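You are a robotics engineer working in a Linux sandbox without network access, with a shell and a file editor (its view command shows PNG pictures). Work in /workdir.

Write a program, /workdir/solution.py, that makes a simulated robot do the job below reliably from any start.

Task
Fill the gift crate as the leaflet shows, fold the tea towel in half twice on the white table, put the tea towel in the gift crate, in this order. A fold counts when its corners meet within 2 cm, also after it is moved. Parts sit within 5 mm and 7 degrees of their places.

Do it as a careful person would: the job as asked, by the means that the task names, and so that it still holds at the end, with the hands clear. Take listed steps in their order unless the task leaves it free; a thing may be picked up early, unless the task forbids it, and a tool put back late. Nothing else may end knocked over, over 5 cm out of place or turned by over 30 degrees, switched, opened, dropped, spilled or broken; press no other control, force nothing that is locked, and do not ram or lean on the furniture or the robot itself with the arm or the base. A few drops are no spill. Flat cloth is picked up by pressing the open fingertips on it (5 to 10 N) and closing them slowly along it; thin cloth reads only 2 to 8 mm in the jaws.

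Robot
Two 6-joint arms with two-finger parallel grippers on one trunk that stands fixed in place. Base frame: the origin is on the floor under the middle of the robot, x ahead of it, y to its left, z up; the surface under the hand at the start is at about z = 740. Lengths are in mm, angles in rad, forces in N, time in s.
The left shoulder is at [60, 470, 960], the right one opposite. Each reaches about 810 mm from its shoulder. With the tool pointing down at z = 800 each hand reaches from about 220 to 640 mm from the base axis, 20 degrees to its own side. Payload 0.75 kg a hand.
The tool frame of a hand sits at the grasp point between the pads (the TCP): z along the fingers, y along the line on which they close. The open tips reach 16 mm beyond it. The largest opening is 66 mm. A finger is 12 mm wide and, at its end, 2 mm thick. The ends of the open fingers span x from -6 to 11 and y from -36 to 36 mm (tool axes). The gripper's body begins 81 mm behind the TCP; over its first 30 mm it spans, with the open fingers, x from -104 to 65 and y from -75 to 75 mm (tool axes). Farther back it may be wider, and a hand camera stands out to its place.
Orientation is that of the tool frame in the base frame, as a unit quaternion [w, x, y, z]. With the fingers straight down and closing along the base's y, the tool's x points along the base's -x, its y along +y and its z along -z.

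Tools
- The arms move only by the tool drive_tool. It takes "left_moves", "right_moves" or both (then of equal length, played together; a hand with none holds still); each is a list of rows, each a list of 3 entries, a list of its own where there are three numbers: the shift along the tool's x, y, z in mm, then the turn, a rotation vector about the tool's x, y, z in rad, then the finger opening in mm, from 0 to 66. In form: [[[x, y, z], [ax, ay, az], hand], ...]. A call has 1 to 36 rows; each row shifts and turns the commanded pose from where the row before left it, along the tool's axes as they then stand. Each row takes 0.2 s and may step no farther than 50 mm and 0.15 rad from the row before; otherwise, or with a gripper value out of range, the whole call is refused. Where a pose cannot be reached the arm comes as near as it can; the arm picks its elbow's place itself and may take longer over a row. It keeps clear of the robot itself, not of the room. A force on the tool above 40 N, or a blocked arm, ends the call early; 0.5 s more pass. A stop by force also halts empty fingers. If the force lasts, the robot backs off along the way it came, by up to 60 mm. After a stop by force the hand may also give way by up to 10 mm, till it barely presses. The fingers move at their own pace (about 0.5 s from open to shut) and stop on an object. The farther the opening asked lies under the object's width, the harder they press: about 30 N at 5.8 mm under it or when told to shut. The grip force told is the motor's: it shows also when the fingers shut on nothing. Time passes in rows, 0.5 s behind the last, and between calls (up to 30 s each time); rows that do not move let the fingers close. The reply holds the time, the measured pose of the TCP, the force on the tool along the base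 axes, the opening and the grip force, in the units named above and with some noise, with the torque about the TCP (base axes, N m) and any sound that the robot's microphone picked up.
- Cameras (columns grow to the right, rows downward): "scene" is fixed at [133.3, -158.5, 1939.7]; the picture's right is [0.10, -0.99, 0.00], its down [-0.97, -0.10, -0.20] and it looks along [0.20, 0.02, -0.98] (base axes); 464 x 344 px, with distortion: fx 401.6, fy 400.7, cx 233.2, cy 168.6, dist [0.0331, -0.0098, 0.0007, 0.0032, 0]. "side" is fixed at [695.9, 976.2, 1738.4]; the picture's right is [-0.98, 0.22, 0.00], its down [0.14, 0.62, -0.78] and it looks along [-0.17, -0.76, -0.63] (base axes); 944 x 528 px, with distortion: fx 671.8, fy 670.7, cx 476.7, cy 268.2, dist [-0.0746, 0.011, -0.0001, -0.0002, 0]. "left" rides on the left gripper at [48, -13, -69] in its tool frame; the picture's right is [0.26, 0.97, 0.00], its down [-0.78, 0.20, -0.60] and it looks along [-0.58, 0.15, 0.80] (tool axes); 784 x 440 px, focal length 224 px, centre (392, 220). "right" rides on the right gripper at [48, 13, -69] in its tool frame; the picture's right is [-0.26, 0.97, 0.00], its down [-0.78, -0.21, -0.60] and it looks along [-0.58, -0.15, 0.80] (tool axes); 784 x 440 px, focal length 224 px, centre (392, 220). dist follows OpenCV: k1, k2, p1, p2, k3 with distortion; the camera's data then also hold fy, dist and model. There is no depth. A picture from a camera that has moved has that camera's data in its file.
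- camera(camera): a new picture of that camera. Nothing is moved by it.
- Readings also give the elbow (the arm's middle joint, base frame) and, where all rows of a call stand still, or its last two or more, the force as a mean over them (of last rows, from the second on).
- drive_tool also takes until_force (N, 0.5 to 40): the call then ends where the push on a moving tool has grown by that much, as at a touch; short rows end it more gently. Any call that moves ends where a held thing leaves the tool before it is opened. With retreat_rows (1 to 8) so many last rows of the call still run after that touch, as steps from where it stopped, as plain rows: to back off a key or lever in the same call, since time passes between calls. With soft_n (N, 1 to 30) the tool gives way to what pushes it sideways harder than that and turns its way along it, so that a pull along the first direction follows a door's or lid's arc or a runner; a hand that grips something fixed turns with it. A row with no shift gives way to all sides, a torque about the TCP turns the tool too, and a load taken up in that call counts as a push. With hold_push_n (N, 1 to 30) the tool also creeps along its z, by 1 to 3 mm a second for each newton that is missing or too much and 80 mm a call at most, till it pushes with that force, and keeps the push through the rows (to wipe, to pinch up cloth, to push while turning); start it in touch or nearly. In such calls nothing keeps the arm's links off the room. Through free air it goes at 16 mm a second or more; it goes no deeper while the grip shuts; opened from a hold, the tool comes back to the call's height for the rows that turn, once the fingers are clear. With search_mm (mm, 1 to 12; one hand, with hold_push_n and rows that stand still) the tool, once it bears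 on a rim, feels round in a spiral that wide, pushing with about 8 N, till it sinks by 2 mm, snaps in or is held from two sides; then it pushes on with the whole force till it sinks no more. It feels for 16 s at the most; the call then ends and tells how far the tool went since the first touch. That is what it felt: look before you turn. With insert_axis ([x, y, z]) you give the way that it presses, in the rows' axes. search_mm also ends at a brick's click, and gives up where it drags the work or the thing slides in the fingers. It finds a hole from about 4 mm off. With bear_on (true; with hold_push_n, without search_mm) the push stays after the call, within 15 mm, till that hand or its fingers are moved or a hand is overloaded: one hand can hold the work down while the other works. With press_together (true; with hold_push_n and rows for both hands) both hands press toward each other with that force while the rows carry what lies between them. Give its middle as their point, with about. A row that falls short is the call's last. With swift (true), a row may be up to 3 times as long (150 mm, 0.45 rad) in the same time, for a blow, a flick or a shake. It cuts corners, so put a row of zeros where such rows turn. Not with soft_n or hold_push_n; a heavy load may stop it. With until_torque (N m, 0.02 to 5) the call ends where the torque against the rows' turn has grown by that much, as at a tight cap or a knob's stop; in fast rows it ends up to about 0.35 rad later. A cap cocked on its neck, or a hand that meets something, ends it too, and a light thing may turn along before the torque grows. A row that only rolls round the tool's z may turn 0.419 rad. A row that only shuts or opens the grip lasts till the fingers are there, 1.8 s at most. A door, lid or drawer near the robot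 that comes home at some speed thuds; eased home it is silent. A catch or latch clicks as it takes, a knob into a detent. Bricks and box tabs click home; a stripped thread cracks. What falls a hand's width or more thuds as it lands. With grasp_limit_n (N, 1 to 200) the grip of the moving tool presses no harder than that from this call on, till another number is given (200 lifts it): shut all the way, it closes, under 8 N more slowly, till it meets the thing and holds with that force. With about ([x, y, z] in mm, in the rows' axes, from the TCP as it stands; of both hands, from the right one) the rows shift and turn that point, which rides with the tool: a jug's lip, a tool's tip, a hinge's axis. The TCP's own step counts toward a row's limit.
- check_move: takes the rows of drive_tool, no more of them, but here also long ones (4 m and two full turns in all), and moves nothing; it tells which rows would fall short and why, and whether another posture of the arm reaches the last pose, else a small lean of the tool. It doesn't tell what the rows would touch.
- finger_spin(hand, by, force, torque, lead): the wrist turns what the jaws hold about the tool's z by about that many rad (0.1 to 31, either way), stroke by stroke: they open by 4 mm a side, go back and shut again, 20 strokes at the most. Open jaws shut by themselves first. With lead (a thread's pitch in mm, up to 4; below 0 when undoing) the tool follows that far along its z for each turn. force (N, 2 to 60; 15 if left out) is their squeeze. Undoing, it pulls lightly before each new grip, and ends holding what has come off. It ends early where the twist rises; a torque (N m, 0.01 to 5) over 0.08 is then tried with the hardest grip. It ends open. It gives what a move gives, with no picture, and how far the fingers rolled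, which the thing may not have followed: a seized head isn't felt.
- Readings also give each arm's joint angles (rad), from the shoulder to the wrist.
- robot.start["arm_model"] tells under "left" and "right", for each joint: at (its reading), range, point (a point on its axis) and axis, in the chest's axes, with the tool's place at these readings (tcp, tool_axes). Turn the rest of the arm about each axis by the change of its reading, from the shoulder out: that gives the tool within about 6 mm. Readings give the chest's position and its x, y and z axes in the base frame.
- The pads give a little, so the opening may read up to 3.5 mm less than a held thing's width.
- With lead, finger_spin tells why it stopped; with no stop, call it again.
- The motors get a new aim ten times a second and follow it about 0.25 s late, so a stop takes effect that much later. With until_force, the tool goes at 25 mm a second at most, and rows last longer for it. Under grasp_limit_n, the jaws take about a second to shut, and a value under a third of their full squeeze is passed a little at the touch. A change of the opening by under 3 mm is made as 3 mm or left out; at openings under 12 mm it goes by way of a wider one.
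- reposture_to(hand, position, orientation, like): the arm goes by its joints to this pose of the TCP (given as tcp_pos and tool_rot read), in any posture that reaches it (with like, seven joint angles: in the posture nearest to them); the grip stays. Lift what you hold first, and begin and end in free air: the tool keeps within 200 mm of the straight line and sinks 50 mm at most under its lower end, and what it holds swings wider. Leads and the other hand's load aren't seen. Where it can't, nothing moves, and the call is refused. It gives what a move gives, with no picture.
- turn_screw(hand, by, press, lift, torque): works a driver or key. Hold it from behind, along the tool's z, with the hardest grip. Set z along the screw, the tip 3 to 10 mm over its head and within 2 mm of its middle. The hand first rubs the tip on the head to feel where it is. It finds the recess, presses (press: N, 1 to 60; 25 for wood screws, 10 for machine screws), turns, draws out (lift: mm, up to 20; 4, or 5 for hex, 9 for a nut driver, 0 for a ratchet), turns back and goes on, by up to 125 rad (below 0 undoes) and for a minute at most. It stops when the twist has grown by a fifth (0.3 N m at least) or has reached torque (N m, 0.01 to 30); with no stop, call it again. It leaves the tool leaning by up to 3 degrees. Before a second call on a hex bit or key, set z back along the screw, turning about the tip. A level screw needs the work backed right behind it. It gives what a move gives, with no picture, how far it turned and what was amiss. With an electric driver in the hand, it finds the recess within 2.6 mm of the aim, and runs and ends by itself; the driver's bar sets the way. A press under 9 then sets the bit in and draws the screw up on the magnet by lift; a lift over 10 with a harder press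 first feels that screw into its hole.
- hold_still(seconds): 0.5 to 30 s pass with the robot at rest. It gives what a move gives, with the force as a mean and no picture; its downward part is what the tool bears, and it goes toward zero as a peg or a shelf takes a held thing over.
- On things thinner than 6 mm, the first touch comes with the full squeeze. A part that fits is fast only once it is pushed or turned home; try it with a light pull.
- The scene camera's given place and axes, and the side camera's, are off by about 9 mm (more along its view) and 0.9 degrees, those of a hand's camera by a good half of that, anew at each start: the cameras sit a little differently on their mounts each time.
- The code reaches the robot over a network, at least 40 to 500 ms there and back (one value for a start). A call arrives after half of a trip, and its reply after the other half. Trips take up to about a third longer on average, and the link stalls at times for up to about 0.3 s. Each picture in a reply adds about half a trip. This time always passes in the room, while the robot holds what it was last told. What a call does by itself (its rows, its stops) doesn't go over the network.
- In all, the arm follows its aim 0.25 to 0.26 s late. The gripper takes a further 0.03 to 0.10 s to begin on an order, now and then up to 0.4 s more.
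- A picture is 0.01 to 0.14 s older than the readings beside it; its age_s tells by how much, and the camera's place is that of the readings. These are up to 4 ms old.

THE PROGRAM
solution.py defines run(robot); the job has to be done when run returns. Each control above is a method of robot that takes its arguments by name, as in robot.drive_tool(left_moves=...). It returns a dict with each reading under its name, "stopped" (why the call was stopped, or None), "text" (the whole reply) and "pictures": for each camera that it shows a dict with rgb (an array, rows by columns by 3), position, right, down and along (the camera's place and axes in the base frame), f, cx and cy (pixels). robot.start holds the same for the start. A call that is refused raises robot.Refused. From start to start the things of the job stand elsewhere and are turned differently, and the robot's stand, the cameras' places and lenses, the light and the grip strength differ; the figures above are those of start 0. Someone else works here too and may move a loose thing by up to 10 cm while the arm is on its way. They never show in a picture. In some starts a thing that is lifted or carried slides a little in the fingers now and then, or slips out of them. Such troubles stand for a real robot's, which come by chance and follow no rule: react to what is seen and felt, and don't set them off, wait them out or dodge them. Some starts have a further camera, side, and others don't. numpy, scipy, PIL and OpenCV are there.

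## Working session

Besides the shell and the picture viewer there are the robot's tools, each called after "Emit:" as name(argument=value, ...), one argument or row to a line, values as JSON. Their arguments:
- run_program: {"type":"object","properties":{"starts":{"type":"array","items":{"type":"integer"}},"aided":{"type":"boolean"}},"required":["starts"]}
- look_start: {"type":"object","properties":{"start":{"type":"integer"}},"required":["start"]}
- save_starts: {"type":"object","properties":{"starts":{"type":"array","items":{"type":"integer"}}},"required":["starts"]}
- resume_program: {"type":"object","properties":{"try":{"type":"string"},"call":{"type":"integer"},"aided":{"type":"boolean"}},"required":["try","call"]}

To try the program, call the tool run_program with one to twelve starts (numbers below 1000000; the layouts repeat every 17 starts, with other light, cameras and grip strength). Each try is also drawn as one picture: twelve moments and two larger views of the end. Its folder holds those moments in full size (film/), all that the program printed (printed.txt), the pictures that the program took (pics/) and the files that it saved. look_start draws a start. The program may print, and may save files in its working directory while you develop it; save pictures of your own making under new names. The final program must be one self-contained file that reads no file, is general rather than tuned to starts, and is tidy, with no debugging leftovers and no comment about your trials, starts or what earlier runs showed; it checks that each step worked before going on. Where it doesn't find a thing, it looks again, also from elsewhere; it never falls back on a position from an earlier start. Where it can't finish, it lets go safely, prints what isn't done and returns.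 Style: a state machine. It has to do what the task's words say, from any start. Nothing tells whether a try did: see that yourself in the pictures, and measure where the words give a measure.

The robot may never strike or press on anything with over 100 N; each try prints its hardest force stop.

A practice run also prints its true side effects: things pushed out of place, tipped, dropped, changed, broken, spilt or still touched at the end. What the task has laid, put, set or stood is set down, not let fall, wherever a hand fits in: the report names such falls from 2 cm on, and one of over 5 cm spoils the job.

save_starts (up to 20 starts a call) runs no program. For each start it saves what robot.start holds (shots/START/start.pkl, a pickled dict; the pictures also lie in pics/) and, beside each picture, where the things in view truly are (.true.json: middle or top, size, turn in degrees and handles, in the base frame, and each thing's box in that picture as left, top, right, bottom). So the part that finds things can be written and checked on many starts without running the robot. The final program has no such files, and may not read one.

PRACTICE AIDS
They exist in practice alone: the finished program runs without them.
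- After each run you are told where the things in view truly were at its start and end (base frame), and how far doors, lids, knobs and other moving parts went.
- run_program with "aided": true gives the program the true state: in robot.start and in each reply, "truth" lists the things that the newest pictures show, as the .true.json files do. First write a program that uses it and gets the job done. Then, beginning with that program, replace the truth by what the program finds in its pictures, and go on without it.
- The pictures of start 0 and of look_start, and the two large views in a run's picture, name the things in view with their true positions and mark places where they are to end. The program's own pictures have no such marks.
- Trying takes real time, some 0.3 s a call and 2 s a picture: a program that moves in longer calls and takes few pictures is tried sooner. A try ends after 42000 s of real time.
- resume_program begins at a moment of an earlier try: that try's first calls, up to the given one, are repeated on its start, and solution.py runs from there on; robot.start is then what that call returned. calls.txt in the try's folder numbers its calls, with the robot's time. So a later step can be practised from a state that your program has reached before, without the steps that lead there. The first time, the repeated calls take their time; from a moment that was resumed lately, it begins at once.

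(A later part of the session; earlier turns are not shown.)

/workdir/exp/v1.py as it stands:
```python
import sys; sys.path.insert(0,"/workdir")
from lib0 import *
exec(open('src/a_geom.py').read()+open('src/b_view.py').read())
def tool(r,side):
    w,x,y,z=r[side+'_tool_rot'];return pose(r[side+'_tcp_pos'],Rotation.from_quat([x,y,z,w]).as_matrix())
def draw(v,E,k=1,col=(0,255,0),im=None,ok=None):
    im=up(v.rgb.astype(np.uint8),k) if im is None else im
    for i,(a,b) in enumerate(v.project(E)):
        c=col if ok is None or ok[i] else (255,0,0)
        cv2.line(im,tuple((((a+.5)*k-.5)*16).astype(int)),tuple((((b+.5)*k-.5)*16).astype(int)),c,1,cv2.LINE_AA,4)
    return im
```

```bash
cd /workdir; cat src/g_bench.py; cat src/f_plan.py
```

```text
# --------------------------------------------------------------------------
# The bench: what stands where, and moving and looking among it
# --------------------------------------------------------------------------

WORK_AREA, CELL = ((190, -680), (810, 520)), 3.0
FLOOR = floor_plan(*WORK_AREA, CELL, TABLE)


def near(T, reach):
    return T[:2, 3] - reach, T[:2, 3] + reach


def at_floor(grid, points):
    """The values under points of a grid that is laid out like FLOOR."""
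    return sample(grid, (np.asarray(points) - FLOOR[0, 0])[:, 1::-1] / CELL)


def standing(T, z=TABLE):
    return level(at_height(T[:3, 3], z), heading(T[:3, 0]))


def table_edges(view):
    """Where the white table ends toward the robot, and on the left."""
    light = np.nan_to_num(view.read(view.shades.min(-1), FLOOR), nan=-3)
    x, y = FLOOR[:, 0, 0], FLOOR[0, :, 1]
    along_x = np.percentile(light[:, abs(y) < 330], 70, axis=1)
    along_y = np.percentile(light[abs(x - 460) < 150], 70, axis=0)
    rise, fall = (ndimage.gaussian_filter1d(np.exp(profile), 2, order=1) for profile in (along_x, along_y))
    return x[(rise * (x < 340)).argmax()], y[(fall * (y > 250)).argmin()]


class Bench(Rig):
    def __init__(self, robot):
        super().__init__(robot)
        self.parts = leaflet_parts()
        self.marks = {}  # model: landmark, for the things that stand still
        self.fixtures = {}  # model: pose, for the holder, the leaflet and the block
        self.heap = []  # the room that the crumpled towel takes up, as an obstacle
        self.edges = None  # the table's near x and its left y

    @property
    def crate(self):
        return self.marks[CRATE].pose

    def other(self, arm):
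        return self.left if arm is self.right else self.right

    def nearest(self, point):
        return self.left if point[1] > 0 else self.right

    def resting(self, model, T):
        """The pose near T in which a thing stands or lies on the table or the crate's floor; T if it leans on something."""
        middle = model.middle
        ground = TABLE + Crate.FLOOR * (abs(apply(inv(self.crate) @ T, middle)[:2]).max() < Crate.INNER)
        flat = level(at_height(apply(T, middle), ground), heading(T[:3, 2]) + math.pi / 2) @ model.lying
        for still in (standing(T, ground), flat):
            if still[:3, 2] @ T[:3, 2] > 0.98 and norm(apply(still, middle) - apply(T, middle)) < 7:
                return still
        return T

    def forget(self, part):
        """The part, with its stand, no longer serves as a landmark."""
        self.marks = {model: mark for model, mark in self.marks.items() if part.model not in model.members}

    def load(self, arm):
        return next((part for part in self.parts if part.arm is arm), None)

    def things(self, without=None):
        """The rigid things on the table, each with its pose."""
        found = list(self.fixtures.items())
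        found += [(part.model, part.pose) for part in self.parts
                  if part.pose is not None and part is not without and not part.packed]
        if CRATE in self.marks:
            found += [(CRATE, self.crate)] + [(part.model, self.crate @ part.home) for part in self.parts if part.packed]
        return found

    def obstacles(self, without=None):
        return [(ROOM, pose(-5 * UP))] + self.things(without)

    def surroundings(self, arm):
        """All that an arm has to pass: the obstacles, the towel, and the other arm with its load."""
        other = self.other(arm)
        found, load = self.obstacles() + [(hand(round(other.width)), other.pose)], self.load(other)
        found += [(Solid(other.parts()[-2]), pose())] + self.heap
        return found + ([] if load is None else [(load.model, other.pose @ load.in_hand)])

    def free_space(self, things):
        """For each point of FLOOR, how far it is from these things and from the table's edges."""
        free = ((FLOOR[..., 0] > self.edges[0]) & (FLOOR[..., 1] < self.edges[1])).astype(np.uint8)
        for solid, T in things:
            cells = (apply(T, solid.points) - FLOOR[0, 0])[:, 1::-1] / CELL
            cv2.fillConvexPoly(free, cv2.convexHull(cells.round().astype(np.int32)), 0)
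        return ndimage.distance_transform_edt(free) * CELL

    def way(self, arm, T, opening=None):
        return route(arm, T, arm.opening if opening is None else opening, self.load(arm), self.surroundings(arm))

    def go(self, arm, T, opening=None):
        self.move(self.way(arm, T, opening))

    def aside(self, arm):
        """The way to a place where the arm covers nothing; with a load it stays over the table."""
        place = (280, 690 * arm.outward, 990) if self.load(arm) is None else (360, 435 * arm.outward - 135, 920)
        return self.way(arm, pose(place, downward(0.3 * arm.outward)))

    def park(self):
        self.move(*map(self.aside, self.arms))

    def make_way(self, arm, T, reach):
        if norm(arm.pose[:3, 3] - T[:3, 3]) < reach:
            self.move(self.aside(arm))

    def squeeze(self, arm, opening):
        self.move(Path(arm).open(opening).wait(1))

    def withdraw(self, arm, d, step=12.0):
        """Go straight by d, as far as that is in reach."""
        self.move(Path(arm).line(reachable(arm, arm.goal, d), step))

    def peek(self, arm, point, distance, yaw=0.0, lean=0.25):
        self.go(arm, gaze(arm, point, distance, yaw, lean), OPEN)
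        return self.look(arm)

    def mark(self, model, view, fit):
        self.marks[model] = self.survey.landmark(fit.pose)
        self.sighted(view, self.marks[model], fit)

    def recognise(self, view, model, shift=4.0, turn=0.015):
        """Look for a standing thing where it was, and learn from it. Tells whether it shows there."""
        pivot = None if view.arm is None else pose(view.arm.pose[:3, 3])
        fit = model.fit(view, self.marks[model].pose, shift, turn, pivot)
        seen = fit.merit > 0.5 and fit.used.mean() > (0.15 if model is CRATE else 0.5)
        dbg('  rec', view.arm and view.arm.side, model.colour, len(model.parts), fit.count, fit.merit, g6(fit.x)) if fit.count else 0  # DEV
        if seen:
            self.sighted(view, self.marks[model], fit)
        return seen

    def observe(self, view, first=None):
        """Learn from all the standing things in a view, beginning with one that may be far off."""
        if view.arm is not None and view.arm.width > 50:
            self.seat_camera(view)
        if first is None or self.recognise(view, first, 7.0, 0.035):
            for model in [model for model in self.marks if model is not first]:
                self.recognise(view, model)

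    def views(self, last=None):
        """Views to look for a thing in, each with its area: where it was last, then from above, then from all around."""
        if last is not None:
            yield self.peek(self.nearest(last[:3, 3]), at_height(last[:3, 3], TABLE), 330), near(last, 150)
        self.park()
        yield self.look(), WORK_AREA
        spots = [vec(x, y, TABLE) for x in (620, 380) for y in (330, 110, -110, -330, -550)]
        for spot in spots if last is None else sorted(spots, key=lambda spot: norm(spot - last[:3, 3])):
            seeker = self.nearest(spot)
            self.move(self.aside(self.other(seeker)))
            yield self.peek(seeker, spot, 380), near(pose(spot), 230)

    def search(self, find):
        """The first view that shows a thing, and the fit in it."""
        for view, area in self.views():
            fit = find(view, *area)
            dbg('  search', view.arm and view.arm.side, fit and fit.merit, fit and fit.pose[:3, 3])  # DEV
            if fit is not None:
                return view, fit
        raise Trouble("it is nowhere to be seen")

    def acquire(self, arm, model, find, distance):
        """First sight of a landmark by a hand whose camera may still be off by some degrees."""
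        place = self.marks[model].pose
        for yaw, lean in ((0, 0.1), (0.5, 0.3), (-0.5, 0.3)):
            view = self.peek(arm, place[:3, 3], distance, yaw, lean)
            rough = find(view, *near(place, 90))
            guesses = [place]
            if rough is not None:
                turn = wrap(heading(rough.pose[:3, 0]) - heading(place[:3, 0]), math.pi / 2)
                guesses.append(level(rough.pose[:3, 3], heading(place[:3, 0]) + turn))
            fit = max((model.fit(view, guess, shift, 0.05, pose(pivot[:3, 3])) for guess in guesses
                       for shift, pivot in ((18, arm.pose), (10, guess))), key=lambda fit: fit.merit)
            dbg('  acquire', arm.side, rough and rough.merit, fit.count, fit.merit, g6(fit.x))  # DEV
            if fit.merit > 0.45 and fit.used.mean() > 0.4:
                return view, fit
        raise Trouble("the hand's camera does not show it")

    def locate_crate(self):
        """Find the crate and which way it faces, and calibrate the right arm on it."""
        def weigh(view, fit):
            pivot = None if view.arm is None else pose(view.arm.pose[:3, 3])
            first = fit.pose @ QUARTERS[-round(heading((inv(mark.first) @ fit.pose)[:3, 0]) / (math.pi / 2))]
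            fits = [CRATE.fit(view, first @ turn, 2, 0.008, pivot) for turn in QUARTERS]
            best = max(fits, key=lambda fit: fit.merit)
            dbg('  crate', fit.count, [round(f.merit, 2) for f in fits], g6(fit.x))  # DEV
            if best.merit > 0.5:
                self.sighted(view, mark, best)
            merits[:] += [fit.merit for fit in fits]
            mark.turn = QUARTERS[merits.argmax()]
        self.marks.pop(CRATE, None)
        view, fit = self.search(find_crate)
        mark, merits = self.survey.landmark(fit.pose), np.zeros(4)
        self.marks[CRATE] = mark
        weigh(view, fit)
        weigh(*self.acquire(self.right, CRATE, find_crate, 330))
        for distance, yaw, lean in ((280, 0.7, 0.5), (250, 1.6, 0.1), (250, -0.6, -0.1), (220, -1.5, 0.5)):
            view = self.peek(self.right, self.crate[:3, 3], distance, yaw, lean)
            self.seat_camera(view)
            weigh(view, CRATE.fit(view, self.crate, 7, 0.035, pose(self.right.pose[:3, 3])))

    def follow_crate(self):
        """See from above whether the crate has been moved."""
        self.park()
        view, before = self.masked(self.look()), self.crate
        fit = find_crate(view, *near(before, 130))
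        if fit is not None:
            turned = min((fit.pose @ turn for turn in QUARTERS), key=lambda T: norm(gap(before, T)[3:]))
            dbg('  follow', g6(gap(before, turned)))  # DEV
            if norm(gap(before, turned) * (1, 1, 0, 0, 0, 150)) > 8:
                self.mark(CRATE, view, CRATE.fit(view, standing(turned), (4, 4, 1), 0.012))

    def masked(self, view, without=None, models=()):
        """The view with all the parts hidden that are packed or held, and the things of some models."""
        view = copy.copy(view)
        placed = [apply(T, piece) for model, T in self.things() if model in models for piece in model.parts]
        for part in self.parts:
            if part is not without and (part.packed or part.arm is not None):
                T = self.crate @ part.home if part.packed else part.arm.pose @ part.in_hand
                placed += [apply(T, piece) for piece in part.model.parts]
        view.hidden = view.hidden | view.cover(placed, 1 if models else 3)
        return view

    def towel_pixels(self, view):
        """The largest patches of red checks in a view, as a mask."""
        jars = view.cover([apply(T, model.points) for model, T in self.things() if model in JARS.values()], 3)
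        red = (view.shades @ vec(1, -1.8, 0.8) > 0.11) & (view.shades[..., 0] > -1.9) & (view.hidden | jars == 0)
        labels, count = ndimage.label(red, np.ones((3, 3)))
        sizes = np.r_[0, np.bincount(labels.ravel())[1:]]
        return (ndimage.binary_fill_holes((sizes > max(150, sizes.max() / 6))[labels]) > view.hidden).astype(np.uint8)

    def on_towel(self, view, points):
        return sample(255 * self.towel_pixels(view), view.project(points)) > 127

    def towel_points(self, view, area=WORK_AREA, cell=CELL, z=TABLE + 2):
        """The points of a level grid that the towel covers."""
        plan = floor_plan(*area, cell, z)
        return plan[self.on_towel(view, plan)]

    def look_at_crate(self, arm):
        """A view of the crate, in which it lies exactly where it is thought to stand. Follows it if it has slid."""
        view = self.look(arm)
        bare = self.masked(view)
        fit = CRATE.fit(bare, self.crate, (4, 4, 2), 0.012, pose(arm.pose[:3, 3]))
        dbg('  crate', arm.side, fit.count, fit.merit, g6(fit.x))  # DEV
        if fit.count >= 15 and fit.score > 0.38:
            if arm is self.right and (norm(fit.x[:2]) > 2.5 or abs(fit.x[5]) > 0.012):
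                self.mark(CRATE, bare, fit)
            else:
                self.sighted(bare, self.marks[CRATE], fit)
            view.T = bare.T if arm is self.right else self.crate @ inv(fit.pose) @ bare.T
        elif fit.count >= 15 and arm is self.right:
            raise Trouble("the crate is not where it was")
        return view

    def check_load(self, part, *views):
        """Make sure that the hand still holds the part, and measure how."""
        arm = part.arm
        if not part.grip.fits(arm.width):
            raise Trouble("it is not in the fingers")
        grip = part.grip.tool @ PADS
        slip = gap(PADS, part.in_hand @ grip) * (1, 0, 1, 0, 1, 0)  # it can move only in the plane of the pads
        belief = Belief(arm.pose @ nudged(PADS, slip) @ inv(grip), (2, 0.6, 2), (0.015, 0.05, 0.015), arm.pose @ PADS)
        for view in views or [self.look(arm)]:
            fit = part.model.refit(self.masked(view, part), belief, self.crate if views else None)
            dbg('  load', view.arm.side, part.name, arm.width, fit.count, fit.merit, g6(fit.x), 'err', err(part, fit.pose), rel_err(self, part, fit.pose))  # DEV
            if fit.merit > 0.35 + 0.35 * ramp(norm(fit.x[3:]), 0.06, 0.14):
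                belief = fit
        part.in_hand = inv(arm.pose) @ belief.pose


# --------------------------------------------------------------------------
# The parts of the crate as the leaflet shows them, and the ways to hold them
# --------------------------------------------------------------------------

ROUND = [level((0, 0, 0), k * math.pi / 12) for k in range(24)]
QUARTERS, TWOFOLD = ROUND[::6], ROUND[::12]


class Grip:
    """A tool pose in a part's frame, with the fingertips `depth` beyond a point of the part."""

    def __init__(self, point, yaw, lean, width, cost=0.0, final=True, depth=6.0):
        R = downward(yaw * DEG, lean * DEG)
        self.tool = pose(point - R @ (TIP - depth * UP), R)
        self.width, self.cost, self.final = width, cost, final
        self.wide, self.ajar = min(OPEN, width + 30), width + 7
        self.scrapes = False  # whether the fingertips go down to the table

    def fits(self, width):
        return max(self.width - 4.5, 1.2) < width < self.width + 1.3


def lying_grips(model, points, yaws, width, depth):
    """Grips for a part that lies on its side, at points above the table under its middle."""
    grips = [Grip(point, yaw, lean, width, 2 + abs(lean - 15) / 30, False, depth)
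             for point, yaw, lean in itertools.product(points, yaws, (-15, 10, 35, 52))]
    for grip in grips:
        grip.tool, grip.wide, grip.scrapes = inv(model.lying) @ grip.tool, min(OPEN, width + 22), model.high[1] < 15
    return grips


class Part:
    """`home` is its place in the crate, reached from `entry` mm above; `turns` leave it looking the same."""

    def __init__(self, name, model, home, entry, turns, grips, wobble=0.012):
        self.name, self.model, self.entry, self.turns = name, model, entry, turns
        self.wobble = wobble  # how far it may lean in its place
        self.home = pose(at_height(home, Crate.FLOOR))
        self.grips = [grip for grip in grips if clearance(hand(grip.width + 4), grip.tool, [(model, pose())]) > 0.5]
        self.pose = None  # where it stands, if that is known
        self.last = None  # where it was before it went astray
        self.finds = []  # where it has been found since
        self.arm = self.grip = self.in_hand = None
        self.packed, self.retries = False, 0


def leaflet_parts():
    """The divider first, then the jars, then the spoon and the dipper."""
    leans = (-15, 0, 15, 25, 35, 45)
    divider = [Grip((x, 0, 31), 0, lean, 6, abs(lean - 10) / 30 - x / 6, depth=4) for lean in leans for x in (0, -30)]
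    divider += [Grip((x, 0, 28), 0, lean, 6, abs(x) / 30, final=False) for x, lean in
                [*itertools.product((-55, -70, -85), (35, 45, 55)), (-100, 25), (70, -35), (85, -20), (100, 0)]]
    jar = [Grip((0, 0, z), 0, lean, 44, abs(lean - 10) / 30 + z / 20) for lean in leans[1:] + (55,) for z in (42, 50)]
    shaft = [(47, 45), (47, 55), (47, 65), (49, 75), (53, 55), (53, 65), (55, 82)]
    spoon = [Grip((0, 0, 92), 0, lean, 4, abs(lean - 30) / 20) for lean in leans]
    spoon += [Grip((0, 0, 90), 90, lean, 20, 5 + abs(lean - 25) / 30) for lean in leans]
    spoon += [Grip((0, 0, z), yaw, lean, 7, 1 + abs(yaw - 90) / 60, depth=8) for z, lean in shaft for yaw in range(0, 180, 15)]
    dipper = [Grip((0, 0, 88), 0, lean, 19, abs(lean - 30) / 20) for lean in leans]
    dipper += [Grip((0, 0, z), 0, lean, 7, 1.0, final=False, depth=8) for z, lean in shaft]
    divider += lying_grips(DIVIDER, [(x, 0, 3) for x in (-75, 0, 75)], (0, 180), 42, 2)
    jar += lying_grips(JARS["red"], [(0, 0, 22.5)], (90, -90), 44, 7)
    spoon += lying_grips(SPOON, [(0, y, 3.5) for y in (15, -5, 35)], (90, -90), 7, 2.5)
    dipper += lying_grips(DIPPER, [(0, 5, 6.5), (0, 30, 5)], (90, -90), 7, 4.5)
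    return ([Part("divider", DIVIDER, (0, Crate.SLOT), 34, TWOFOLD, divider)]
            + [Part(colour + " jar", JARS[colour], bay, 42, ROUND, jar) for colour, bay in Crate.BAYS.items()]
            + [Part("spoon", SPOON, Crate.SOCKETS["spoon"], 28, TWOFOLD, spoon, 0.04),
               Part("dipper", DIPPER, Crate.SOCKETS["dipper"], 28, ROUND, dipper, 0.04)])


# --------------------------------------------------------------------------
# Choosing grips and ways that keep clear of everything
# --------------------------------------------------------------------------

# The table, the robot's own stand, the wall and its shelf.
ROOM = Solid(box((100, -1100, 600), (900, 600, TABLE)), box((-200, -800, 600), (160, 800, 852)),
             box((815, -1100, 600), (950, 1100, 1500)), box((470, -1100, 1380), (950, 1100, 1500)))
STAND = Solid(box((-200, -800, 600), (165, 800, 865)))
MEETINGS = [vec(400, 0, 880), vec(360, -50, 880), vec(360, 50, 880)]


def backed(T, distance):
    return shifted(T, -distance * T[:3, 2])


def reachable(arm, T, d):
    """T shifted by d, or by as much of it as is in reach."""
    ends = [shifted(T, share * d) for share in (1, 0.7, 0.4)]
    return next((end for end in ends if arm.strain(end) < math.inf), ends[-1])


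def cheapest(options):
    """The option whose first entry, its cost, is least."""
    return min(options, key=lambda option: option[0], default=(math.inf, None))


def access(arm, part, T, grip, opening, obstacles, heap=()):
    """The cost of the easiest way to reach a part at T with a grip, and the part's pose turned to suit it.

    The hand keeps clear of the obstacles, and if it can, of the heap of cloth.
    """
    options = []
    for turned in (T @ turn for turn in part.turns):
        tool = turned @ grip.tool
        cost = arm.strain(tool)
        if cost < math.inf and apply(tool, hand(opening).points)[:, 2].min() > TABLE - 4 and apply(tool, PALM)[:, 2].min() > TABLE + 7:
            cost += (arm.strain(shifted(tool, (part.entry + 20) * UP)) + arm.strain(backed(tool, 50))) / 3
            options.append((cost + grip.cost, turned))
    best = (math.inf, None)
    for cost, turned in sorted(options, key=lambda option: option[0]):
        if cost >= best[0]:
            break
        tool = turned @ grip.tool
        stages = [(opening, tool), (opening, backed(tool, 25)), (OPEN, backed(tool, 65))]
        stages += [(grip.width, shifted(tool, height * UP)) for height in (0, 20, 40)]
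        room = min(clearance(hand(width), place, obstacles, 12) for width, place in stages)
        if room > 1:
            buried = ramp(clearance(hand(opening), tool, heap, 10), 10, -20)
            best = cheapest([best, (cost + 4 * ramp(room, 12, 1) ** 2 + 8 * buried, turned)])
    return best


def accesses(arm, part, T, obstacles, heap, placing):
    """(cost, grip, turned pose) for each grip with which the part can be picked at T, or placed there."""
    found = [(*access(arm, part, T, grip, grip.ajar if placing else grip.wide, obstacles, heap), grip)
             for grip in part.grips if grip.final or not placing]
    return sorted(((cost, grip, turned) for cost, turned, grip in found if cost < math.inf), key=lambda o: o[0])


def meeting(part, giver, held, taker, grip):
    """The cost of passing the part from the grip `held` to `grip`, its pose for that, and the taker's turn."""
    best = (math.inf, None, None)
    tilts = [(0, pose())] + [(1.5, pose(R=rot(0.8 * np.cross(UP, held.tool[:3, 2]))))] * int(abs(held.tool[2, 2]) < 0.6)
    places = [(cost + giver.strain(T @ held.tool) + giver.strain(backed(T @ held.tool, 50)) / 3, T)
              for cost, tilt in tilts for T in (pose(point) @ turn @ tilt for point in MEETINGS for turn in ROUND)]
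    places = [(cost, T) for cost, T in places if cost < 3 and (T @ held.tool)[2, 2] < 0.05]
    for turn in part.turns[::2 if part.turns is ROUND else 1]:
        tool = turn @ grip.tool
        room = min(clearance(hand(grip.wide), backed(tool, coming), [(hand(held.wide), backed(held.tool, leaving))])
                   for coming, leaving in ((50, 0), (0, 0), (0, 25), (0, 50)))
        if room > 12:
            crowding = 3 * ramp(room, 30, 12) ** 2
            best = cheapest([best] + [(crowding + cost + taker.strain(T @ tool) + taker.strain(backed(T @ tool, 60)) / 3,
                                       T, turn) for cost, T in places if crowding + cost < best[0]])
    return best


def handover(part, giver, picks, taker, placings):
    """The cheapest (cost, pick, placing, meeting pose, turn) that joins a pick with a placing."""
    best = (math.inf, None)
    pairs = sorted(itertools.product(picks, placings), key=lambda pair: pair[0][0] + pair[1][0])
    for pick, placing in pairs:
        if pick[0] + placing[0] + 1.5 >= best[0]:
            break
        if norm(apply(pick[1].tool, TIP) - apply(placing[1].tool, TIP)) > 25:
            cost, T, turn = meeting(part, giver, pick[1], taker, placing[1])
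            best = cheapest([best, (cost + pick[0] + placing[0], pick, placing, T, turn)])
    return best


def route(arm, T, opening, load, obstacles):
    """A path to T, lifted as far as is needed to pass the obstacles. `load` is the part in the hand."""
    shape = hand(round(max(arm.width, opening)))

    def room(tool):
        carried = [(shape, tool)] + ([] if load is None else [(load.model, tool @ load.in_hand)])
        return np.array([min(clearance(*body, [obstacle], 22) for body in carried) for obstacle in obstacles])

    def raised(tool, z):
        inward = unit(at_height(arm.shoulder - tool[:3, 3], 0))
        lifted = [shifted(tool, (z - tool[2, 3]) * (UP + slope * inward)) for slope in (0, 0.4, 1)]
        return next((above for above in lifted if z > tool[2, 3] and arm.strain(above) < math.inf), tool)
    start = arm.goal
    enough, options = np.minimum(room(start), room(T)) - 2, []
    for lift in (0, 25, 50, 85, 130, 200):
        z = min(start[2, 3], T[2, 3]) + lift
        stops = [start, raised(start, z), raised(T, z), T]
        least = np.min([room(tool) for A, B in zip(stops, stops[1:]) for tool in arm.between(A, B, 30)], 0)
        lack = (np.maximum(enough - least, 0) * (1 + 9 * ramp(least, 12, 0))).sum()
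        options.append((lack + lift / 12, stops))
        if lack < 2:
            break
    dbg('  route', arm.side, [round(o[0]) for o in options]) if len(options) > 1 else 0  # DEV
    stops, path = cheapest(options)[1], Path(arm).open(opening)
    for A, B in zip(stops, stops[1:]):
        if A is not B:
            path.swing(B, 100 if load is None else 60)
    return path


def side_look(arm, tool, obstacles):
    """A pose from which the hand's camera sees what lies between the fingertips at `tool` from one side."""
    def cost(T):
        return arm.strain(T) + 20 * ramp(clearance(hand(OPEN), T, obstacles), 25, 5)
    poses = [backed(tool @ pose(TIP, rot(angle * EX)) @ pose(-TIP), 95) for angle in (-0.55, 0.55)]
    least, T = cheapest((cost(T), T) for T in poses)
    return T if least < 12 else None


def overhead(arm, point, height):
    """A pose from which the hand's camera looks straight down on a point, with the fingers out of the way."""
    options, way = [], heading(point - arm.shoulder)
    for yaw, lean in itertools.product(np.arange(-6, 7) * 0.4, np.arange(-0.3, 0.8, 0.1)):
        R = downward(way + yaw, lean, way)
        T = pose(point + height * UP - R @ arm.camera[:3, 3], R)
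        options.append((arm.strain(T) + 30 * (R[2, 0] - 0.24) ** 2 + 3 * R[2, 1] ** 2, T))
    cost, T = cheapest(options)
    return T if cost < 9 else gaze(arm, point, height)


def gaze(arm, point, distance, yaw=0.0, lean=0.25):
    """A pose from which the hand's camera sees a point past the fingers; yaw counts from the arm's own way."""
    options, way = [], heading(point - arm.shoulder)
    for more_lean, less_yaw in itertools.product((0, 0.15, -0.15, 0.3, 0.45, 0.6, 0.75), (1, 0.5, 0)):
        R = downward(way + yaw * less_yaw, lean + more_lean)
        T = pose(point - R @ (vec(48, 0, -69) + distance * unit((-0.2, 0, 1))), R)
        options.append((arm.strain(T) + 3 * abs(more_lean) + 2 * (1 - less_yaw) + 9 * ramp(T[2, 3], 880, 840), T))
    cost, T = cheapest(options)
    return T if cost < 9 or distance > 700 else gaze(arm, point, distance + 60, yaw, lean)
```

```bash
cd /workdir; sed -n 1,110p src/b_view.py; sed -n 60,217p src/c_arm.py
```

```text
# --------------------------------------------------------------------------
# Pictures, and fitting the edges of a model to them
# --------------------------------------------------------------------------

TABLE = 740.0
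# Direction (degrees) in the plane of log red and log blue over green, its tolerance, and full strength.
HUES = {"red": (2, 13, 0.7), "purple": (66, 18, 0.5), "yellow": (-83, 11, 0.6), "green": (-148, 25, 0.4),
        "wood": (-50, 24, 0.24), "cream": (-80, 35, 0.14)}


def camera_pose(picture):
    axes = np.column_stack([picture["right"], picture["down"], picture["along"]])
    return pose(picture["position"], Rotation.from_matrix(axes).as_matrix())


def sample(image, pixels, outside=0):
    """Bilinear lookup of an image at an array of pixel places."""
    flat = np.clip(np.nan_to_num(pixels), -1e4, 1e4).astype(np.float32).reshape(-1, 2)
    padded = np.pad(flat, ((0, 512 - len(flat) % 512), (0, 0))).reshape(-1, 512, 2)
    values = cv2.remap(image, padded, None, cv2.INTER_LINEAR, borderValue=(outside,) * 4)
    values = values.reshape((-1,) + image.shape[2:])[:len(flat)]
    return values.reshape(np.shape(pixels)[:-1] + image.shape[2:])


class View:
    """A picture with its camera. `hidden` marks what the robot itself covers."""

    def __init__(self, picture, T=None, tints=None):
        self.tints = [] if tints is None else tints  # how white has looked in this camera's pictures
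        self.rgb = np.asarray(picture["rgb"], np.float32)
        self.T = camera_pose(picture) if T is None else T
        self.focal = vec(picture["f"], picture.get("fy", picture["f"]))
        self.centre = vec(picture["cx"], picture["cy"]) - 0.5
        self.dist = np.asarray(picture.get("dist", np.zeros(5)), float)
        self.hidden = np.zeros(self.rgb.shape[:2], np.uint8)

    @property
    def eye(self):
        return self.T[:3, 3]

    def project(self, points):
        c = (np.asarray(points, float) - self.eye) @ self.T[:3, :3]
        u = np.clip(c[..., :2] / np.maximum(c[..., 2:], 1e-3), -30, 30)
        if self.dist.any():
            k1, k2, p1, p2, k3 = self.dist
            x, y = u[..., :1], u[..., 1:]
            r = np.minimum(x * x + y * y, 1.5)
            skew = np.concatenate([2 * p1 * x * y + p2 * (r + 2 * x * x),
                                   p1 * (r + 2 * y * y) + 2 * p2 * x * y], -1)
            u = u * (1 + r * (k1 + r * (k2 + r * k3))) + skew
        return u * self.focal + self.centre

    def rays(self, pixels):
        u = (np.asarray(pixels, float) - self.centre) / self.focal
        if self.dist.any():
            u = cv2.undistortPoints(u.reshape(-1, 1, 2), np.eye(3), self.dist).reshape(u.shape)
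        return unit(np.concatenate([u, np.ones_like(u[..., :1])], -1) @ self.T[:3, :3].T)

    def on_plane(self, pixels, point, normal=UP):
        d = self.rays(pixels)
        return self.eye + d * (((point - self.eye) @ normal) / (d @ normal))[..., None]

    def on_level(self, pixels, z):
        return self.on_plane(pixels, z * UP)

    def shows(self, points):
        return sample(self.hidden, self.project(points), outside=255) == 0

    def cover(self, parts, margin=0):
        """A mask of the pixels that convex parts take up."""
        mask = np.zeros_like(self.hidden)
        for part in parts:
            depth = (part - self.eye) @ self.T[:3, 2] - 8
            front, back = depth > 0, depth <= 0
            share = depth[front, None] / (depth[front, None] - depth[back])
            cuts = part[front, None] + share[..., None] * (part[back] - part[front, None])
            if front.any():
                pixels = self.project(np.vstack([part[front], cuts.reshape(-1, 3)]))
                hull = cv2.convexHull(np.round(pixels).astype(np.int32))
                cv2.fillConvexPoly(mask, hull, 255)
                cv2.polylines(mask, [hull], True, 255, 2 * margin + 1)
        return mask

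    def shades(self):
        """Log colours, counted from the white of the table."""
        spots = floor_plan((260, -250), (620, 400), 6, TABLE).reshape(-1, 3)
        colours = sample(self.rgb, self.project(spots[self.shows(spots)]))
        if len(colours) < 500:
            colours = self.rgb[self.hidden == 0][::20]
        palest = colours.min(1)
        white = np.median(colours[palest >= np.percentile(palest, 65)], 0)
        self.tints.append(np.log((white + 1) / (white[1] + 1)))
        usual = np.median(self.tints, 0)
        white = (white[1] + 1) * np.exp(np.clip(self.tints[-1], usual - 0.05, usual + 0.05))
        return np.log(cv2.GaussianBlur(self.rgb, (0, 0), 0.6) / white + np.float32(0.04))

    def likeness(self, colour, where=...):
        """For each pixel, from 0 to 1, how much it has one of the HUES."""
        (hue, width, strength), shades = HUES[colour], self.shades[where]
        red, blue = (shades[..., i] - shades[..., 1] for i in (0, 2))
        off = abs(wrap(np.arctan2(blue, red) - hue * DEG)) / DEG
        return ramp(off, 1.6 * width, width) * ramp(np.hypot(red, blue), 0.4 * strength, strength)

    def read(self, image, points):
        """The values of an image of this view at points, not a number where they are out of sight."""
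        return sample(np.where(self.hidden, np.nan, image).astype(np.float32), self.project(points), np.nan)


    def read(self, reply):
        w, x, y, z = reply[self.side + "_tool_rot"]
        self.reading = pose(reply[self.side + "_tcp_pos"], Rotation.from_quat([x, y, z, w]).as_matrix())
        self.joints = np.delete(reply[self.side + "_joint angles"], 2) * self.signs
        self.force = np.array(reply[self.side + "_force"])
        self.width, self.grasp = reply[self.side + "_width"], reply[self.side + "_grasp_force"]

    def links(self, q):
        """Elbow, wrist and tool pose for joint angles."""
        R = rot(q[0] * UP)
        elbow = self.shoulder + R @ rot((q[1] + self.crook) * EY)[:, 2] * self.upper
        R = R @ rot((q[1] + q[2] - math.pi / 2) * EY)
        wrist = elbow + R[:, 0] * self.fore
        R = R @ rot(q[3] * EX) @ rot(q[4] * EY)
        return elbow, wrist, pose(wrist + R[:, 0] * self.length, R @ rot(q[5] * EX) @ FLANGE)

    def solve(self, T):
        """Joint angles for a tool pose as it is read, or for the nearest one in reach."""
        w = T[:3, 3] - T[:3, 2] * self.length - self.shoulder
        d, rise = min(max(norm(w), 100), self.upper + self.fore - 1), math.asin(w[2] / norm(w))
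        lift = rise + math.acos((self.upper ** 2 + d * d - self.fore ** 2) / (2 * self.upper * d))
        pitch = math.acos((self.fore ** 2 + d * d - self.upper ** 2) / (2 * self.fore * d)) - rise
        M = (rot(heading(w) * UP) @ rot(pitch * EY)).T @ T[:3, :3] @ FLANGE.T
        return vec(heading(w), math.pi / 2 - lift - self.crook, pitch + lift + self.crook,
                   math.atan2(M[1, 0], -M[2, 0]), math.acos(min(1, M[0, 0])), math.atan2(M[0, 1], M[0, 2]))

    def foot(self, error):
        return pose(self.shoulder) @ twist(np.r_[error[6:11], 0]) @ pose(-self.shoulder)

    def deviation(self, q, error):
        """The motion that takes the pose read at these joint angles to the true one."""
        return self.foot(error) @ self.links(q + error[:6])[2] @ inv(self.links(q)[2])

    def joints_for(self, T):
        """The joint readings with which the tool is truly at T."""
        return self.solve(inv(self.foot(self.error)) @ T) - self.error[:6]

    def pose_at(self, q):
        return self.foot(self.error) @ self.links(q + self.error[:6])[2]

    def strain(self, T):
        """How awkward it is to hold the tool at T; infinite where it is out of easy reach."""
        spare = self.upper + self.fore - norm(T[:3, 3] - T[:3, 2] * self.length - self.shoulder - self.error[6:9])
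        if not 8 < spare < 470:
            return math.inf
        q = self.joints_for(T)
        if q[4] < 0.22 or (q < self.limits[:, 0] + 0.04).any() or (q > self.limits[:, 1] - 0.04).any():
            return math.inf
        return 3 * ramp(spare, 90, 8) ** 2 + 2 * ramp(q[4], 0.7, 0.22) ** 2 + (q[3] / 2) ** 2 + (q[5] / 3) ** 4

    def between(self, A, B, step, eased=False):
        """Poses after A up to B, about `step` mm apart, with the joints turning evenly and no hump on the way."""
        q0, q1 = self.joints_for(A), self.joints_for(B)

        def at(s):
            T = self.pose_at(q0 + (q1 - q0) * s)
            return shifted(T, (A[2, 3] + (B[2, 3] - A[2, 3]) * s - T[2, 3]) * UP)
        track = [at(s) for s in np.linspace(0, 1, 7)]
        effort = 6 * max(max(norm(g[:3]), 300 * norm(g[3:])) for g in map(gap, track, track[1:]))
        pace = np.ones(math.ceil(effort / step + 0.01))
        pace = np.r_[0.4, pace, 0.4] if eased else pace
        return [at(s) for s in pace.cumsum() / pace.sum()]

    @property
    def pose(self):
        return self.deviation(self.joints, self.error) @ self.reading

    @property
    def goal(self):
        """The true pose that the arm was last sent to."""
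        return self.pose_at(self.aim)

    @property
    def camera(self):
        return nudged(self.seat, self.error[11:])

    def parts(self):
        """Convex parts of the whole arm as it stands."""
        elbow, wrist, _ = self.links(self.joints)
        cube, T = box((-36,) * 3, (36,) * 3), self.pose
        return ([apply(T, part) for part in fingers(FINGER_PARTS, self.width) + PALM_PARTS]
                + [np.vstack([elbow + cube, end + cube]) for end in (wrist, self.shoulder)])


def fingers(shapes, width):
    """Shapes of one finger, placed for both fingers at an opening."""
    return [(np.array(shape) + EY * width / 2) * (1, side, 1) for side in (-1, 1) for shape in shapes]


@functools.lru_cache(None)
def hand(opening):
    return Solid(*fingers(FINGER_PARTS, opening), *PALM_PARTS)


class Path:
    """Rows for one arm, given as true poses. Each joint is led by as much as its friction holds it back."""

    def __init__(self, arm):
        self.arm, self.rows = arm, []
        self.end, self.opening = arm.goal, arm.opening
        self.trim, self.play, self.wanted = arm.trim, arm.play, arm.aim + arm.trim

    def add(self, T):
        arm = self.arm
        aim = arm.joints_for(T)
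        self.play = np.clip(self.play + (aim + self.trim - self.wanted) / 0.0008, -1, 1)
        self.end, self.wanted = T, aim + self.trim
        stretch = norm((T[:3, 3] - 100 * T[:3, 2] - arm.shoulder)[:2]) / 500
        lead = self.play * (FRICTION + stretch * STRETCH_FRICTION) - stretch * STRETCH_SAG
        self.rows.append((arm.links(self.wanted + lead)[2], self.opening, aim, self.trim, self.play))
        return self

    def correct(self, gain=1.0, height=True):
        """Make up for what the arm stands off its goal; with height false, only sideways."""
        arm = self.arm
        goal = arm.goal if height else pose(at_height(arm.goal[:3, 3], arm.pose[2, 3]), arm.goal[:3, :3])
        self.trim = np.clip(self.trim + gain * (arm.joints_for(goal) - arm.joints_for(arm.pose)), -0.05, 0.05)
        return self

    def open(self, opening):
        """Set the opening for the rows that follow."""
        self.opening = float(np.clip(opening, 0, OPEN))
        return self

    def wait(self, rows):
        for _ in range(rows):
            self.add(self.end)
        return self

    def line(self, T, step=40.0, rows=None):
        """Straight to T, at most `step` mm a row. A correction fades on the way."""
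        first, way = self.end, gap(self.end, T)
        rows = rows or math.ceil(max(norm(way[:3]) / step, norm(way[3:]) / min(0.13, step / 150), 1))
        for i in range(rows):
            self.trim = self.trim * (1 - 0.8 * ramp(norm(way[:3]), 70, 130)) ** (1 / rows)
            self.add(nudged(first, way * (i + 1) / rows))
        return self

    def glide(self, T, point, rows):
        """To T with a point of the tool going straight, and the joints turning about evenly."""
        q0, q1, begin, end = *map(self.arm.joints_for, (self.end, T)), apply(self.end, point), apply(T, point)
        for s in np.arange(1, rows + 1) / rows:
            turned = self.arm.pose_at(q0 + (q1 - q0) * s)
            self.trim = self.trim * (1 - 0.8 * ramp(norm(end - begin), 70, 130)) ** (1 / rows)
            self.add(shifted(turned, begin + (end - begin) * s - apply(turned, point)))
        return self

    def by(self, d, step=40.0):
        return self.line(shifted(self.end, d), step)

    def swing(self, T, step=100.0):
        """To T with all joints turning evenly."""
        track, trim = self.arm.between(self.end, T, step, eased=True), self.trim
        for i, place in enumerate(track, 1):
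            self.trim = trim * (1 - i / len(track))
            self.add(place)
        return self
```

```bash
cd /workdir; cat tmp/por.py; cat tmp/fake.py; grep -n "^def \|^class " src/a_geom.py
```

```text
"por.py KIND(F1|F2|crate) height half zoom ncols RUN... : rectified portraits round the true corners"
exec(open('exp/v2.py').read())
kind,h,half,k,nc=sys.argv[1],sys.argv[2],int(sys.argv[3]),float(sys.argv[4]),int(sys.argv[5]);ims=[]
for d in sorted(sum([glob.glob('runs/%s*'%a) for a in sys.argv[6:]],[])):
    run=d.split('/')[1]
    ms=list(re.finditer(r'\[(\d+) \d+s\]   portrait %s (\w+) %s '%(kind,h),open(d+'/dbg.txt').read()))
    if not ms: continue
    V=calviews(run,only=[int(m[1]) for m in ms])
    for m in ms:
        v=V[int(m[1])];C=np.array(v.truth['tea towel']['own_corners'])+(3,-2,0)
        if kind=='F1': C=C[np.argsort(np.linalg.norm(C-v.eye,axis=1))[:2]]
        C=C[np.argsort(C[:,2])];c=at_height(C.mean(0),np.median(C[:,2]))
        a,b=np.meshgrid(np.arange(half,-half,-1/k),np.arange(half,-half,-1/k))
        px=v.project(c+b[...,None]*EX+a[...,None]*EY).astype(np.float32)
        im=np.maximum(cv2.remap(v.rgb,px,None,cv2.INTER_CUBIC),0);im=np.clip(im*min(2.5,225/np.percentile(im,95)),0,255).astype(np.uint8)
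        for i,p in enumerate(v.on_level(v.project(C),c[2])-c): cv2.circle(im,(int((half-p[1])*k),int((half-p[0])*k)),2,[(0,0,255),(0,255,255),(0,200,0),(255,255,0)][i],-1)
        cv2.putText(im,run.split('start')[1]+':'+m[1],(3,13),0,.45,(0,0,0),1);ims.append(im)
save('tmp/a.png',grid(ims,nc))
"dry run of the whole job against a kinematic stand-in (no pictures): tests planning and code paths"
exec(open('exp/v2.py').read()); exec(open('exp/dev.py').read())
import time,traceback,sys,os
LAY=pickle.load(open('tmp/lay.pkl','rb'));LF=pickle.load(open('tmp/leaf.pkl','rb'))
LF[1]=dict(centre=(779,146,873),yaw=-90);LF[10]=dict(centre=(737,65,873),yaw=-87)
V='-v' in sys.argv
def dbg(*a):
    if a[0]=='TROUBLE': print('   ',[(x.name,x.lineno) for x in traceback.extract_tb(a[2].__traceback__)][1:4])
    if V or a[0] in (os.environ.get('SHOW','').split(',')) or a[0] in ('TROUBLE','trail','site','set aside','slide','block to','unreachable','HIT','  scoop'): print('  ',*a)
def checkpoint(j): dbg('==',j.state.name)
gaps=seat_err=stack=lambda *a:0
class F: pass
class RB:
    Refused=type("R",(Exception,),{})
    truth={}
    def camera(s,camera): pass
import os
if os.environ.get('EXP'): exec(open(os.environ['EXP']).read())
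def go(s):
    global LOG,own
    LOG=r=RB();r.start,th=load(0);job=Job(r);b=job.bench;l=LAY[s];th=load(s)[1];r.truth={'tea towel':0};r.rows=0
    def run(*paths,**o):
        n=max((len(p.rows) for p in paths),default=0);r.rows+=n+4;worst=99
        for i in range(n):
            for p in paths:
                if not p.rows: continue
                a=p.arm;old=a.command;a.command,a.opening,a.aim,a.trim,a.play=p.rows[min(i,len(p.rows)-1)];a.joints=a.aim;a.reading=a.links(a.aim)[2]
                g=gap(old,a.command);assert norm(g[:3])<150 and norm(g[3:])<.45,g
                a.width=max(a.opening,r.w.get(a,8 if job.state.name in('MAKE_ROOM','RETURN_CRATE') else 2))
                c=clearance(hand(round(a.width)),a.pose,b.things(job.packer.part)+[(hand(round(b.other(a).width)),b.other(a).pose),(ROOM,pose(-12*UP))],5)
                worst=min(worst,c)
                if c<0 and V: print('     hit',a.side,i,n,round(c),a.pose[:3,3].round(),[k for k,o in enumerate(b.things(job.packer.part)+[(hand(round(b.other(a).width)),b.other(a).pose)]) if clearance(hand(round(a.width)),a.pose,[o],5)<0])
        if worst<-3.5: dbg('HIT',job.state.name,round(worst),job.packer.part and job.packer.part.name)
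    r.w={};b.run=run
    def look(arm=None,alone=False):
        v=F();v.arm=arm;v.hidden=0;v.cover=lambda *a:0;return v
    b.look=look;b.check_load=b.look_at_crate=b.follow_crate=lambda *a:None
    ci=job.packer.close_in
    def close_in(arm,part,grip,*a): r.w[arm]=grip.width;return ci(arm,part,grip,*a)
    job.packer.close_in=close_in;job.packer.sight=lambda arm,part,belief,m:belief
    pd=job.packer.put_down
    def put_down(*a): pd(*a);r.w={}
    job.packer.put_down=put_down
    def cp(*a): r.w={};return True
    job.packer.seated=cp;job.packer.sighting=lambda *a:(0,0)
    b.marks[CRATE]=b.survey.landmark(l['C']);t=LF[s];b.fixtures={HOLDER:l['H'],LEAFLET:level(at_height(t['centre'],740),(t['yaw']+90)*DEG)@pose((-96,0,0)),BLOCK:l['B']}
    t=th['white table_top']['top'];b.edges=(t[0]-310,t[1]+445);c=np.array(th['tea towel']['corners']);c[:,2]=740;b.heap=[(Solid(np.vstack([c,(c+c.mean(0))/2+55*UP])),pose())]
    for p in b.parts: p.pose=l['B']@IN_BLOCK if p.name=='divider' else l['H']@IN_HOLDER[p.name] if p.name in IN_HOLDER else l[p.name]
    f=job.folder
    def patch(v):
        n=job.state.name;S=f.site
        if n=='LIFT_TOWEL': return np.vstack([c,c*.9+.1*c.mean(0)])
        if n=='TAKE_EDGE': return np.array([S+(5,35,0),S+(5,140,0)])
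        if n=='SECOND_FOLD' and f.yaws: X=tips(b.left)[0]+215;return np.array([(X,S[1],740),(X,S[1]+100,740)])
        if n=='SPREAD': return np.array([S+(5,0,0),S+(5,100,0)])
        if n=='STOW': return np.array([k.tip+75*EX for k in f.corners])
        return np.array([k.tip+d*EX for k in f.corners for d in (0,210 if n=='FIRST_FOLD' else 150)])
    f.patch=patch;b.towel_points=lambda v,area=None,*a,**k:np.zeros((1,3)) if area is None else np.tile(np.r_[np.mean(area,0),745],(400,1))
    def own(): return np.zeros((1,3))
    b.on_towel=lambda v,p:(p[...,0]>1e9) if p.shape[0]<20 else (np.indices(p.shape[:2])[0]>43)&(np.indices(p.shape[:2])[1]<25)
    f.corner_in=lambda v,e,r=0:(e,True)
    f.lowest_in=lambda a,g:((a.pose@a.seat)[:3,3],tips(b.other(a))+(30,-20,-(380+10*(s%8))))
    job.state=State.NEXT_PART
    if '-t' in sys.argv:
        for p in b.parts: p.packed=True
    if '-l' in sys.argv:
        rng=np.random.default_rng(s);np0=job.packer.next_part;job.make_room=lambda:State.DONE
        def nxt():
            st=np0();p=job.packer.part
            while p is not None:
                T=level((rng.uniform(290,620),rng.uniform(-450,-0) if 'jar' in p.name else rng.uniform(-300,330),740),rng.uniform(0,6.28))@p.model.lying
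                if at_floor(b.free_space(b.things(p)+b.heap),apply(T,p.model.points)).min()>3: p.pose=T;print('  >',p.name,apply(T,p.model.high*UP/2)[:2].round(),round(heading(T[:3,2])/DEG),round(time.time()-t0));break
            return st
        job.packer.next_part=nxt
        def resc(): p=job.packer.part;p.arm=None;p.packed=True;r.w={};job.mishaps.clear();[setattr(a,'width',66) for a in b.arms];return State.NEXT_PART
        job.packer.rescue_part=resc
    b.park();t0=time.time()
    try: job.run()
    except Exception: print(traceback.format_exc(limit=-3))
    print(s,job.state.name,'sim',r.rows//5,'cpu',round(time.time()-t0),flush=True)
for s in [int(a) for a in sys.argv[1:] if a[0]!='-'] or range(17): go(s)
29:def vec(*v):
33:def norm(v):
37:def unit(v):
42:def wrap(angle, period=2 * math.pi):
46:def ramp(x, zero, one):
50:def heading(v):
54:def toward(angle):
58:def at_height(p, z):
62:def rot(v):
66:def rotvec(R):
70:def pose(p=(0, 0, 0), R=np.eye(3)):
76:def level(p, yaw=0.0):
80:def twist(x):
84:def inv(T):
88:def apply(T, points):
92:def shifted(T, d):
96:def nudged(T, x):
101:def gap(A, B):
106:def downward(yaw, lean=0.0, lean_to=None):
112:def tool_yaw(T):
118:def box(lo, hi):
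122:def cylinder(radius, low, high, sides=16):
127:def ellipsoid(radii, height):
132:def pieces(a, b, length):
139:class Solid:
171:def clearance(solid, T, others, far=30.0):
```

```bash
cd /workdir; cat exp/v2.py | head -40; sed -n '/^def floor_plan/,/^$/p' src/*.py; grep -h "portrait\|F1 order" runs/060_start187/dbg.txt; for r in 051 054 060; do echo $r $(grep -h portrait runs/${r}_*/dbg.txt | awk '{print $4,$6}' | sort | uniq -c); done
```

```text
import sys, os; sys.path.insert(0,"/workdir")
from lib0 import *
for _f in sorted(glob.glob('src/*.py')): exec(compile(open(_f).read(),_f,'exec'))
exec('def tool'+open('exp/v1.py').read().split('def tool')[1])
def g6(g): return np.r_[g[:3], g[3:] / DEG].round(1)
def calviews(d,final=True,only=None):
    "dict n -> calibrated View (with .cam .tool .truth .read)"
    C=pickle.load(open(f'runs/{d}/views.pkl','rb'));out={};th={}
    for n,name,kw,r,t in runlog(d):
        if 'left_tcp_pos' in r:last=r
        for t in r.get('truth') or []: th[t['name']+('_top' if 'top' in t else '')]=t
        if n in C and (only is None or n in only):
            (c,p),=r['pictures'].items();p=dict(p,rgb=rd(f'runs/{d}/'+p['rgb']));v=View(p,C[n][0 if final else 1]);v.picture=p
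            v.hidden=np.unpackbits(C[n][2])[:v.hidden.size].reshape(v.hidden.shape)*255;v.cam=c;v.arm=None if c=='scene' else c;v.tool=C[n][3];v.truth=dict(th);v.rd=last;v.n=n;out[n]=v
    return out
def tpose(t,z=740): return pose(at_height(t['centre'],z),rot(t['yaw']*DEG*UP))
def bright(im): return np.clip(im*min(2.5,200/np.percentile(im,90)),0,255).astype(np.uint8)
def rect(v,o,u,w,ur,wr,k,g=10,gamma=1):
    a,b=np.meshgrid(np.arange(ur[0],ur[1],1/k),np.arange(wr[1],wr[0],-1/k))
    px=v.project(o+a[...,None]*u+b[...,None]*w).astype(np.float32)
    im=bright(255*(np.maximum(cv2.remap(v.rgb,px,None,cv2.INTER_CUBIC),0)/255)**gamma)
    for x in range(int(np.ceil(ur[0]/g))*g,ur[1],g): im[::6,int((x-ur[0])*k)]=(0,255,0) if x else (0,0,255); cv2.putText(im,str(x),(int((x-ur[0])*k),10),0,.33,(255,0,255))
    for y in range(int(np.ceil(wr[0]/g+.01))*g,wr[1],g): im[int((wr[1]-y)*k),::6]=(0,255,0); cv2.putText(im,str(y),(0,int((wr[1]-y)*k)),0,.33,(255,0,255))
    return im
def floor_plan(low, high, cell, z):
    """A level grid of points; the first index runs along x."""
    x, y = np.meshgrid(np.arange(low[0], high[0], cell), np.arange(low[1], high[1], cell), indexing="ij")
    return np.stack([x, y, np.full(x.shape, z)], -1).astype(float)

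[412 611s] F1 order 1 2 3 0
[431 643s]   portrait F1 left 270 [279.  50. 740.] [ 0.67 -0.74  0.  ]
[433 645s]   portrait F1 left 230 [279.  50. 740.] [ 0.67 -0.74  0.  ]
[435 647s]   portrait F1 left 165 [279.  50. 740.] [ 0.67 -0.74  0.  ]
[438 653s]   portrait F1 right 230 [ 266. -242.  740.] [0.74 0.67 0.  ]
[440 655s]   portrait F1 right 165 [ 266. -242.  740.] [0.74 0.67 0.  ]
[510 774s]   portrait F2 left 270 [491.  44. 740.] [-0.64 -0.77  0.  ]
[512 776s]   portrait F2 left 230 [491.  44. 740.] [-0.64 -0.77  0.  ]
[514 778s]   portrait F2 left 165 [491.  44. 740.] [-0.64 -0.77  0.  ]
[544 822s]   portrait crate right 270 [ 528. -364.  750.] [-0.37 -0.93  0.  ]
[546 824s]   portrait crate right 230 [ 528. -364.  750.] [-0.37 -0.93  0.  ]
051 44 F1 165 44 F1 230 22 F1 270 22 F2 165 22 F2 230 22 F2 270 11 crate 230 11 crate 270
054 20 F1 165 20 F1 230 10 F1 270
060 24 F1 165 24 F1 230 12 F1 270 9 F2 165 9 F2 230 9 F2 270 9 crate 230 9 crate 270
```

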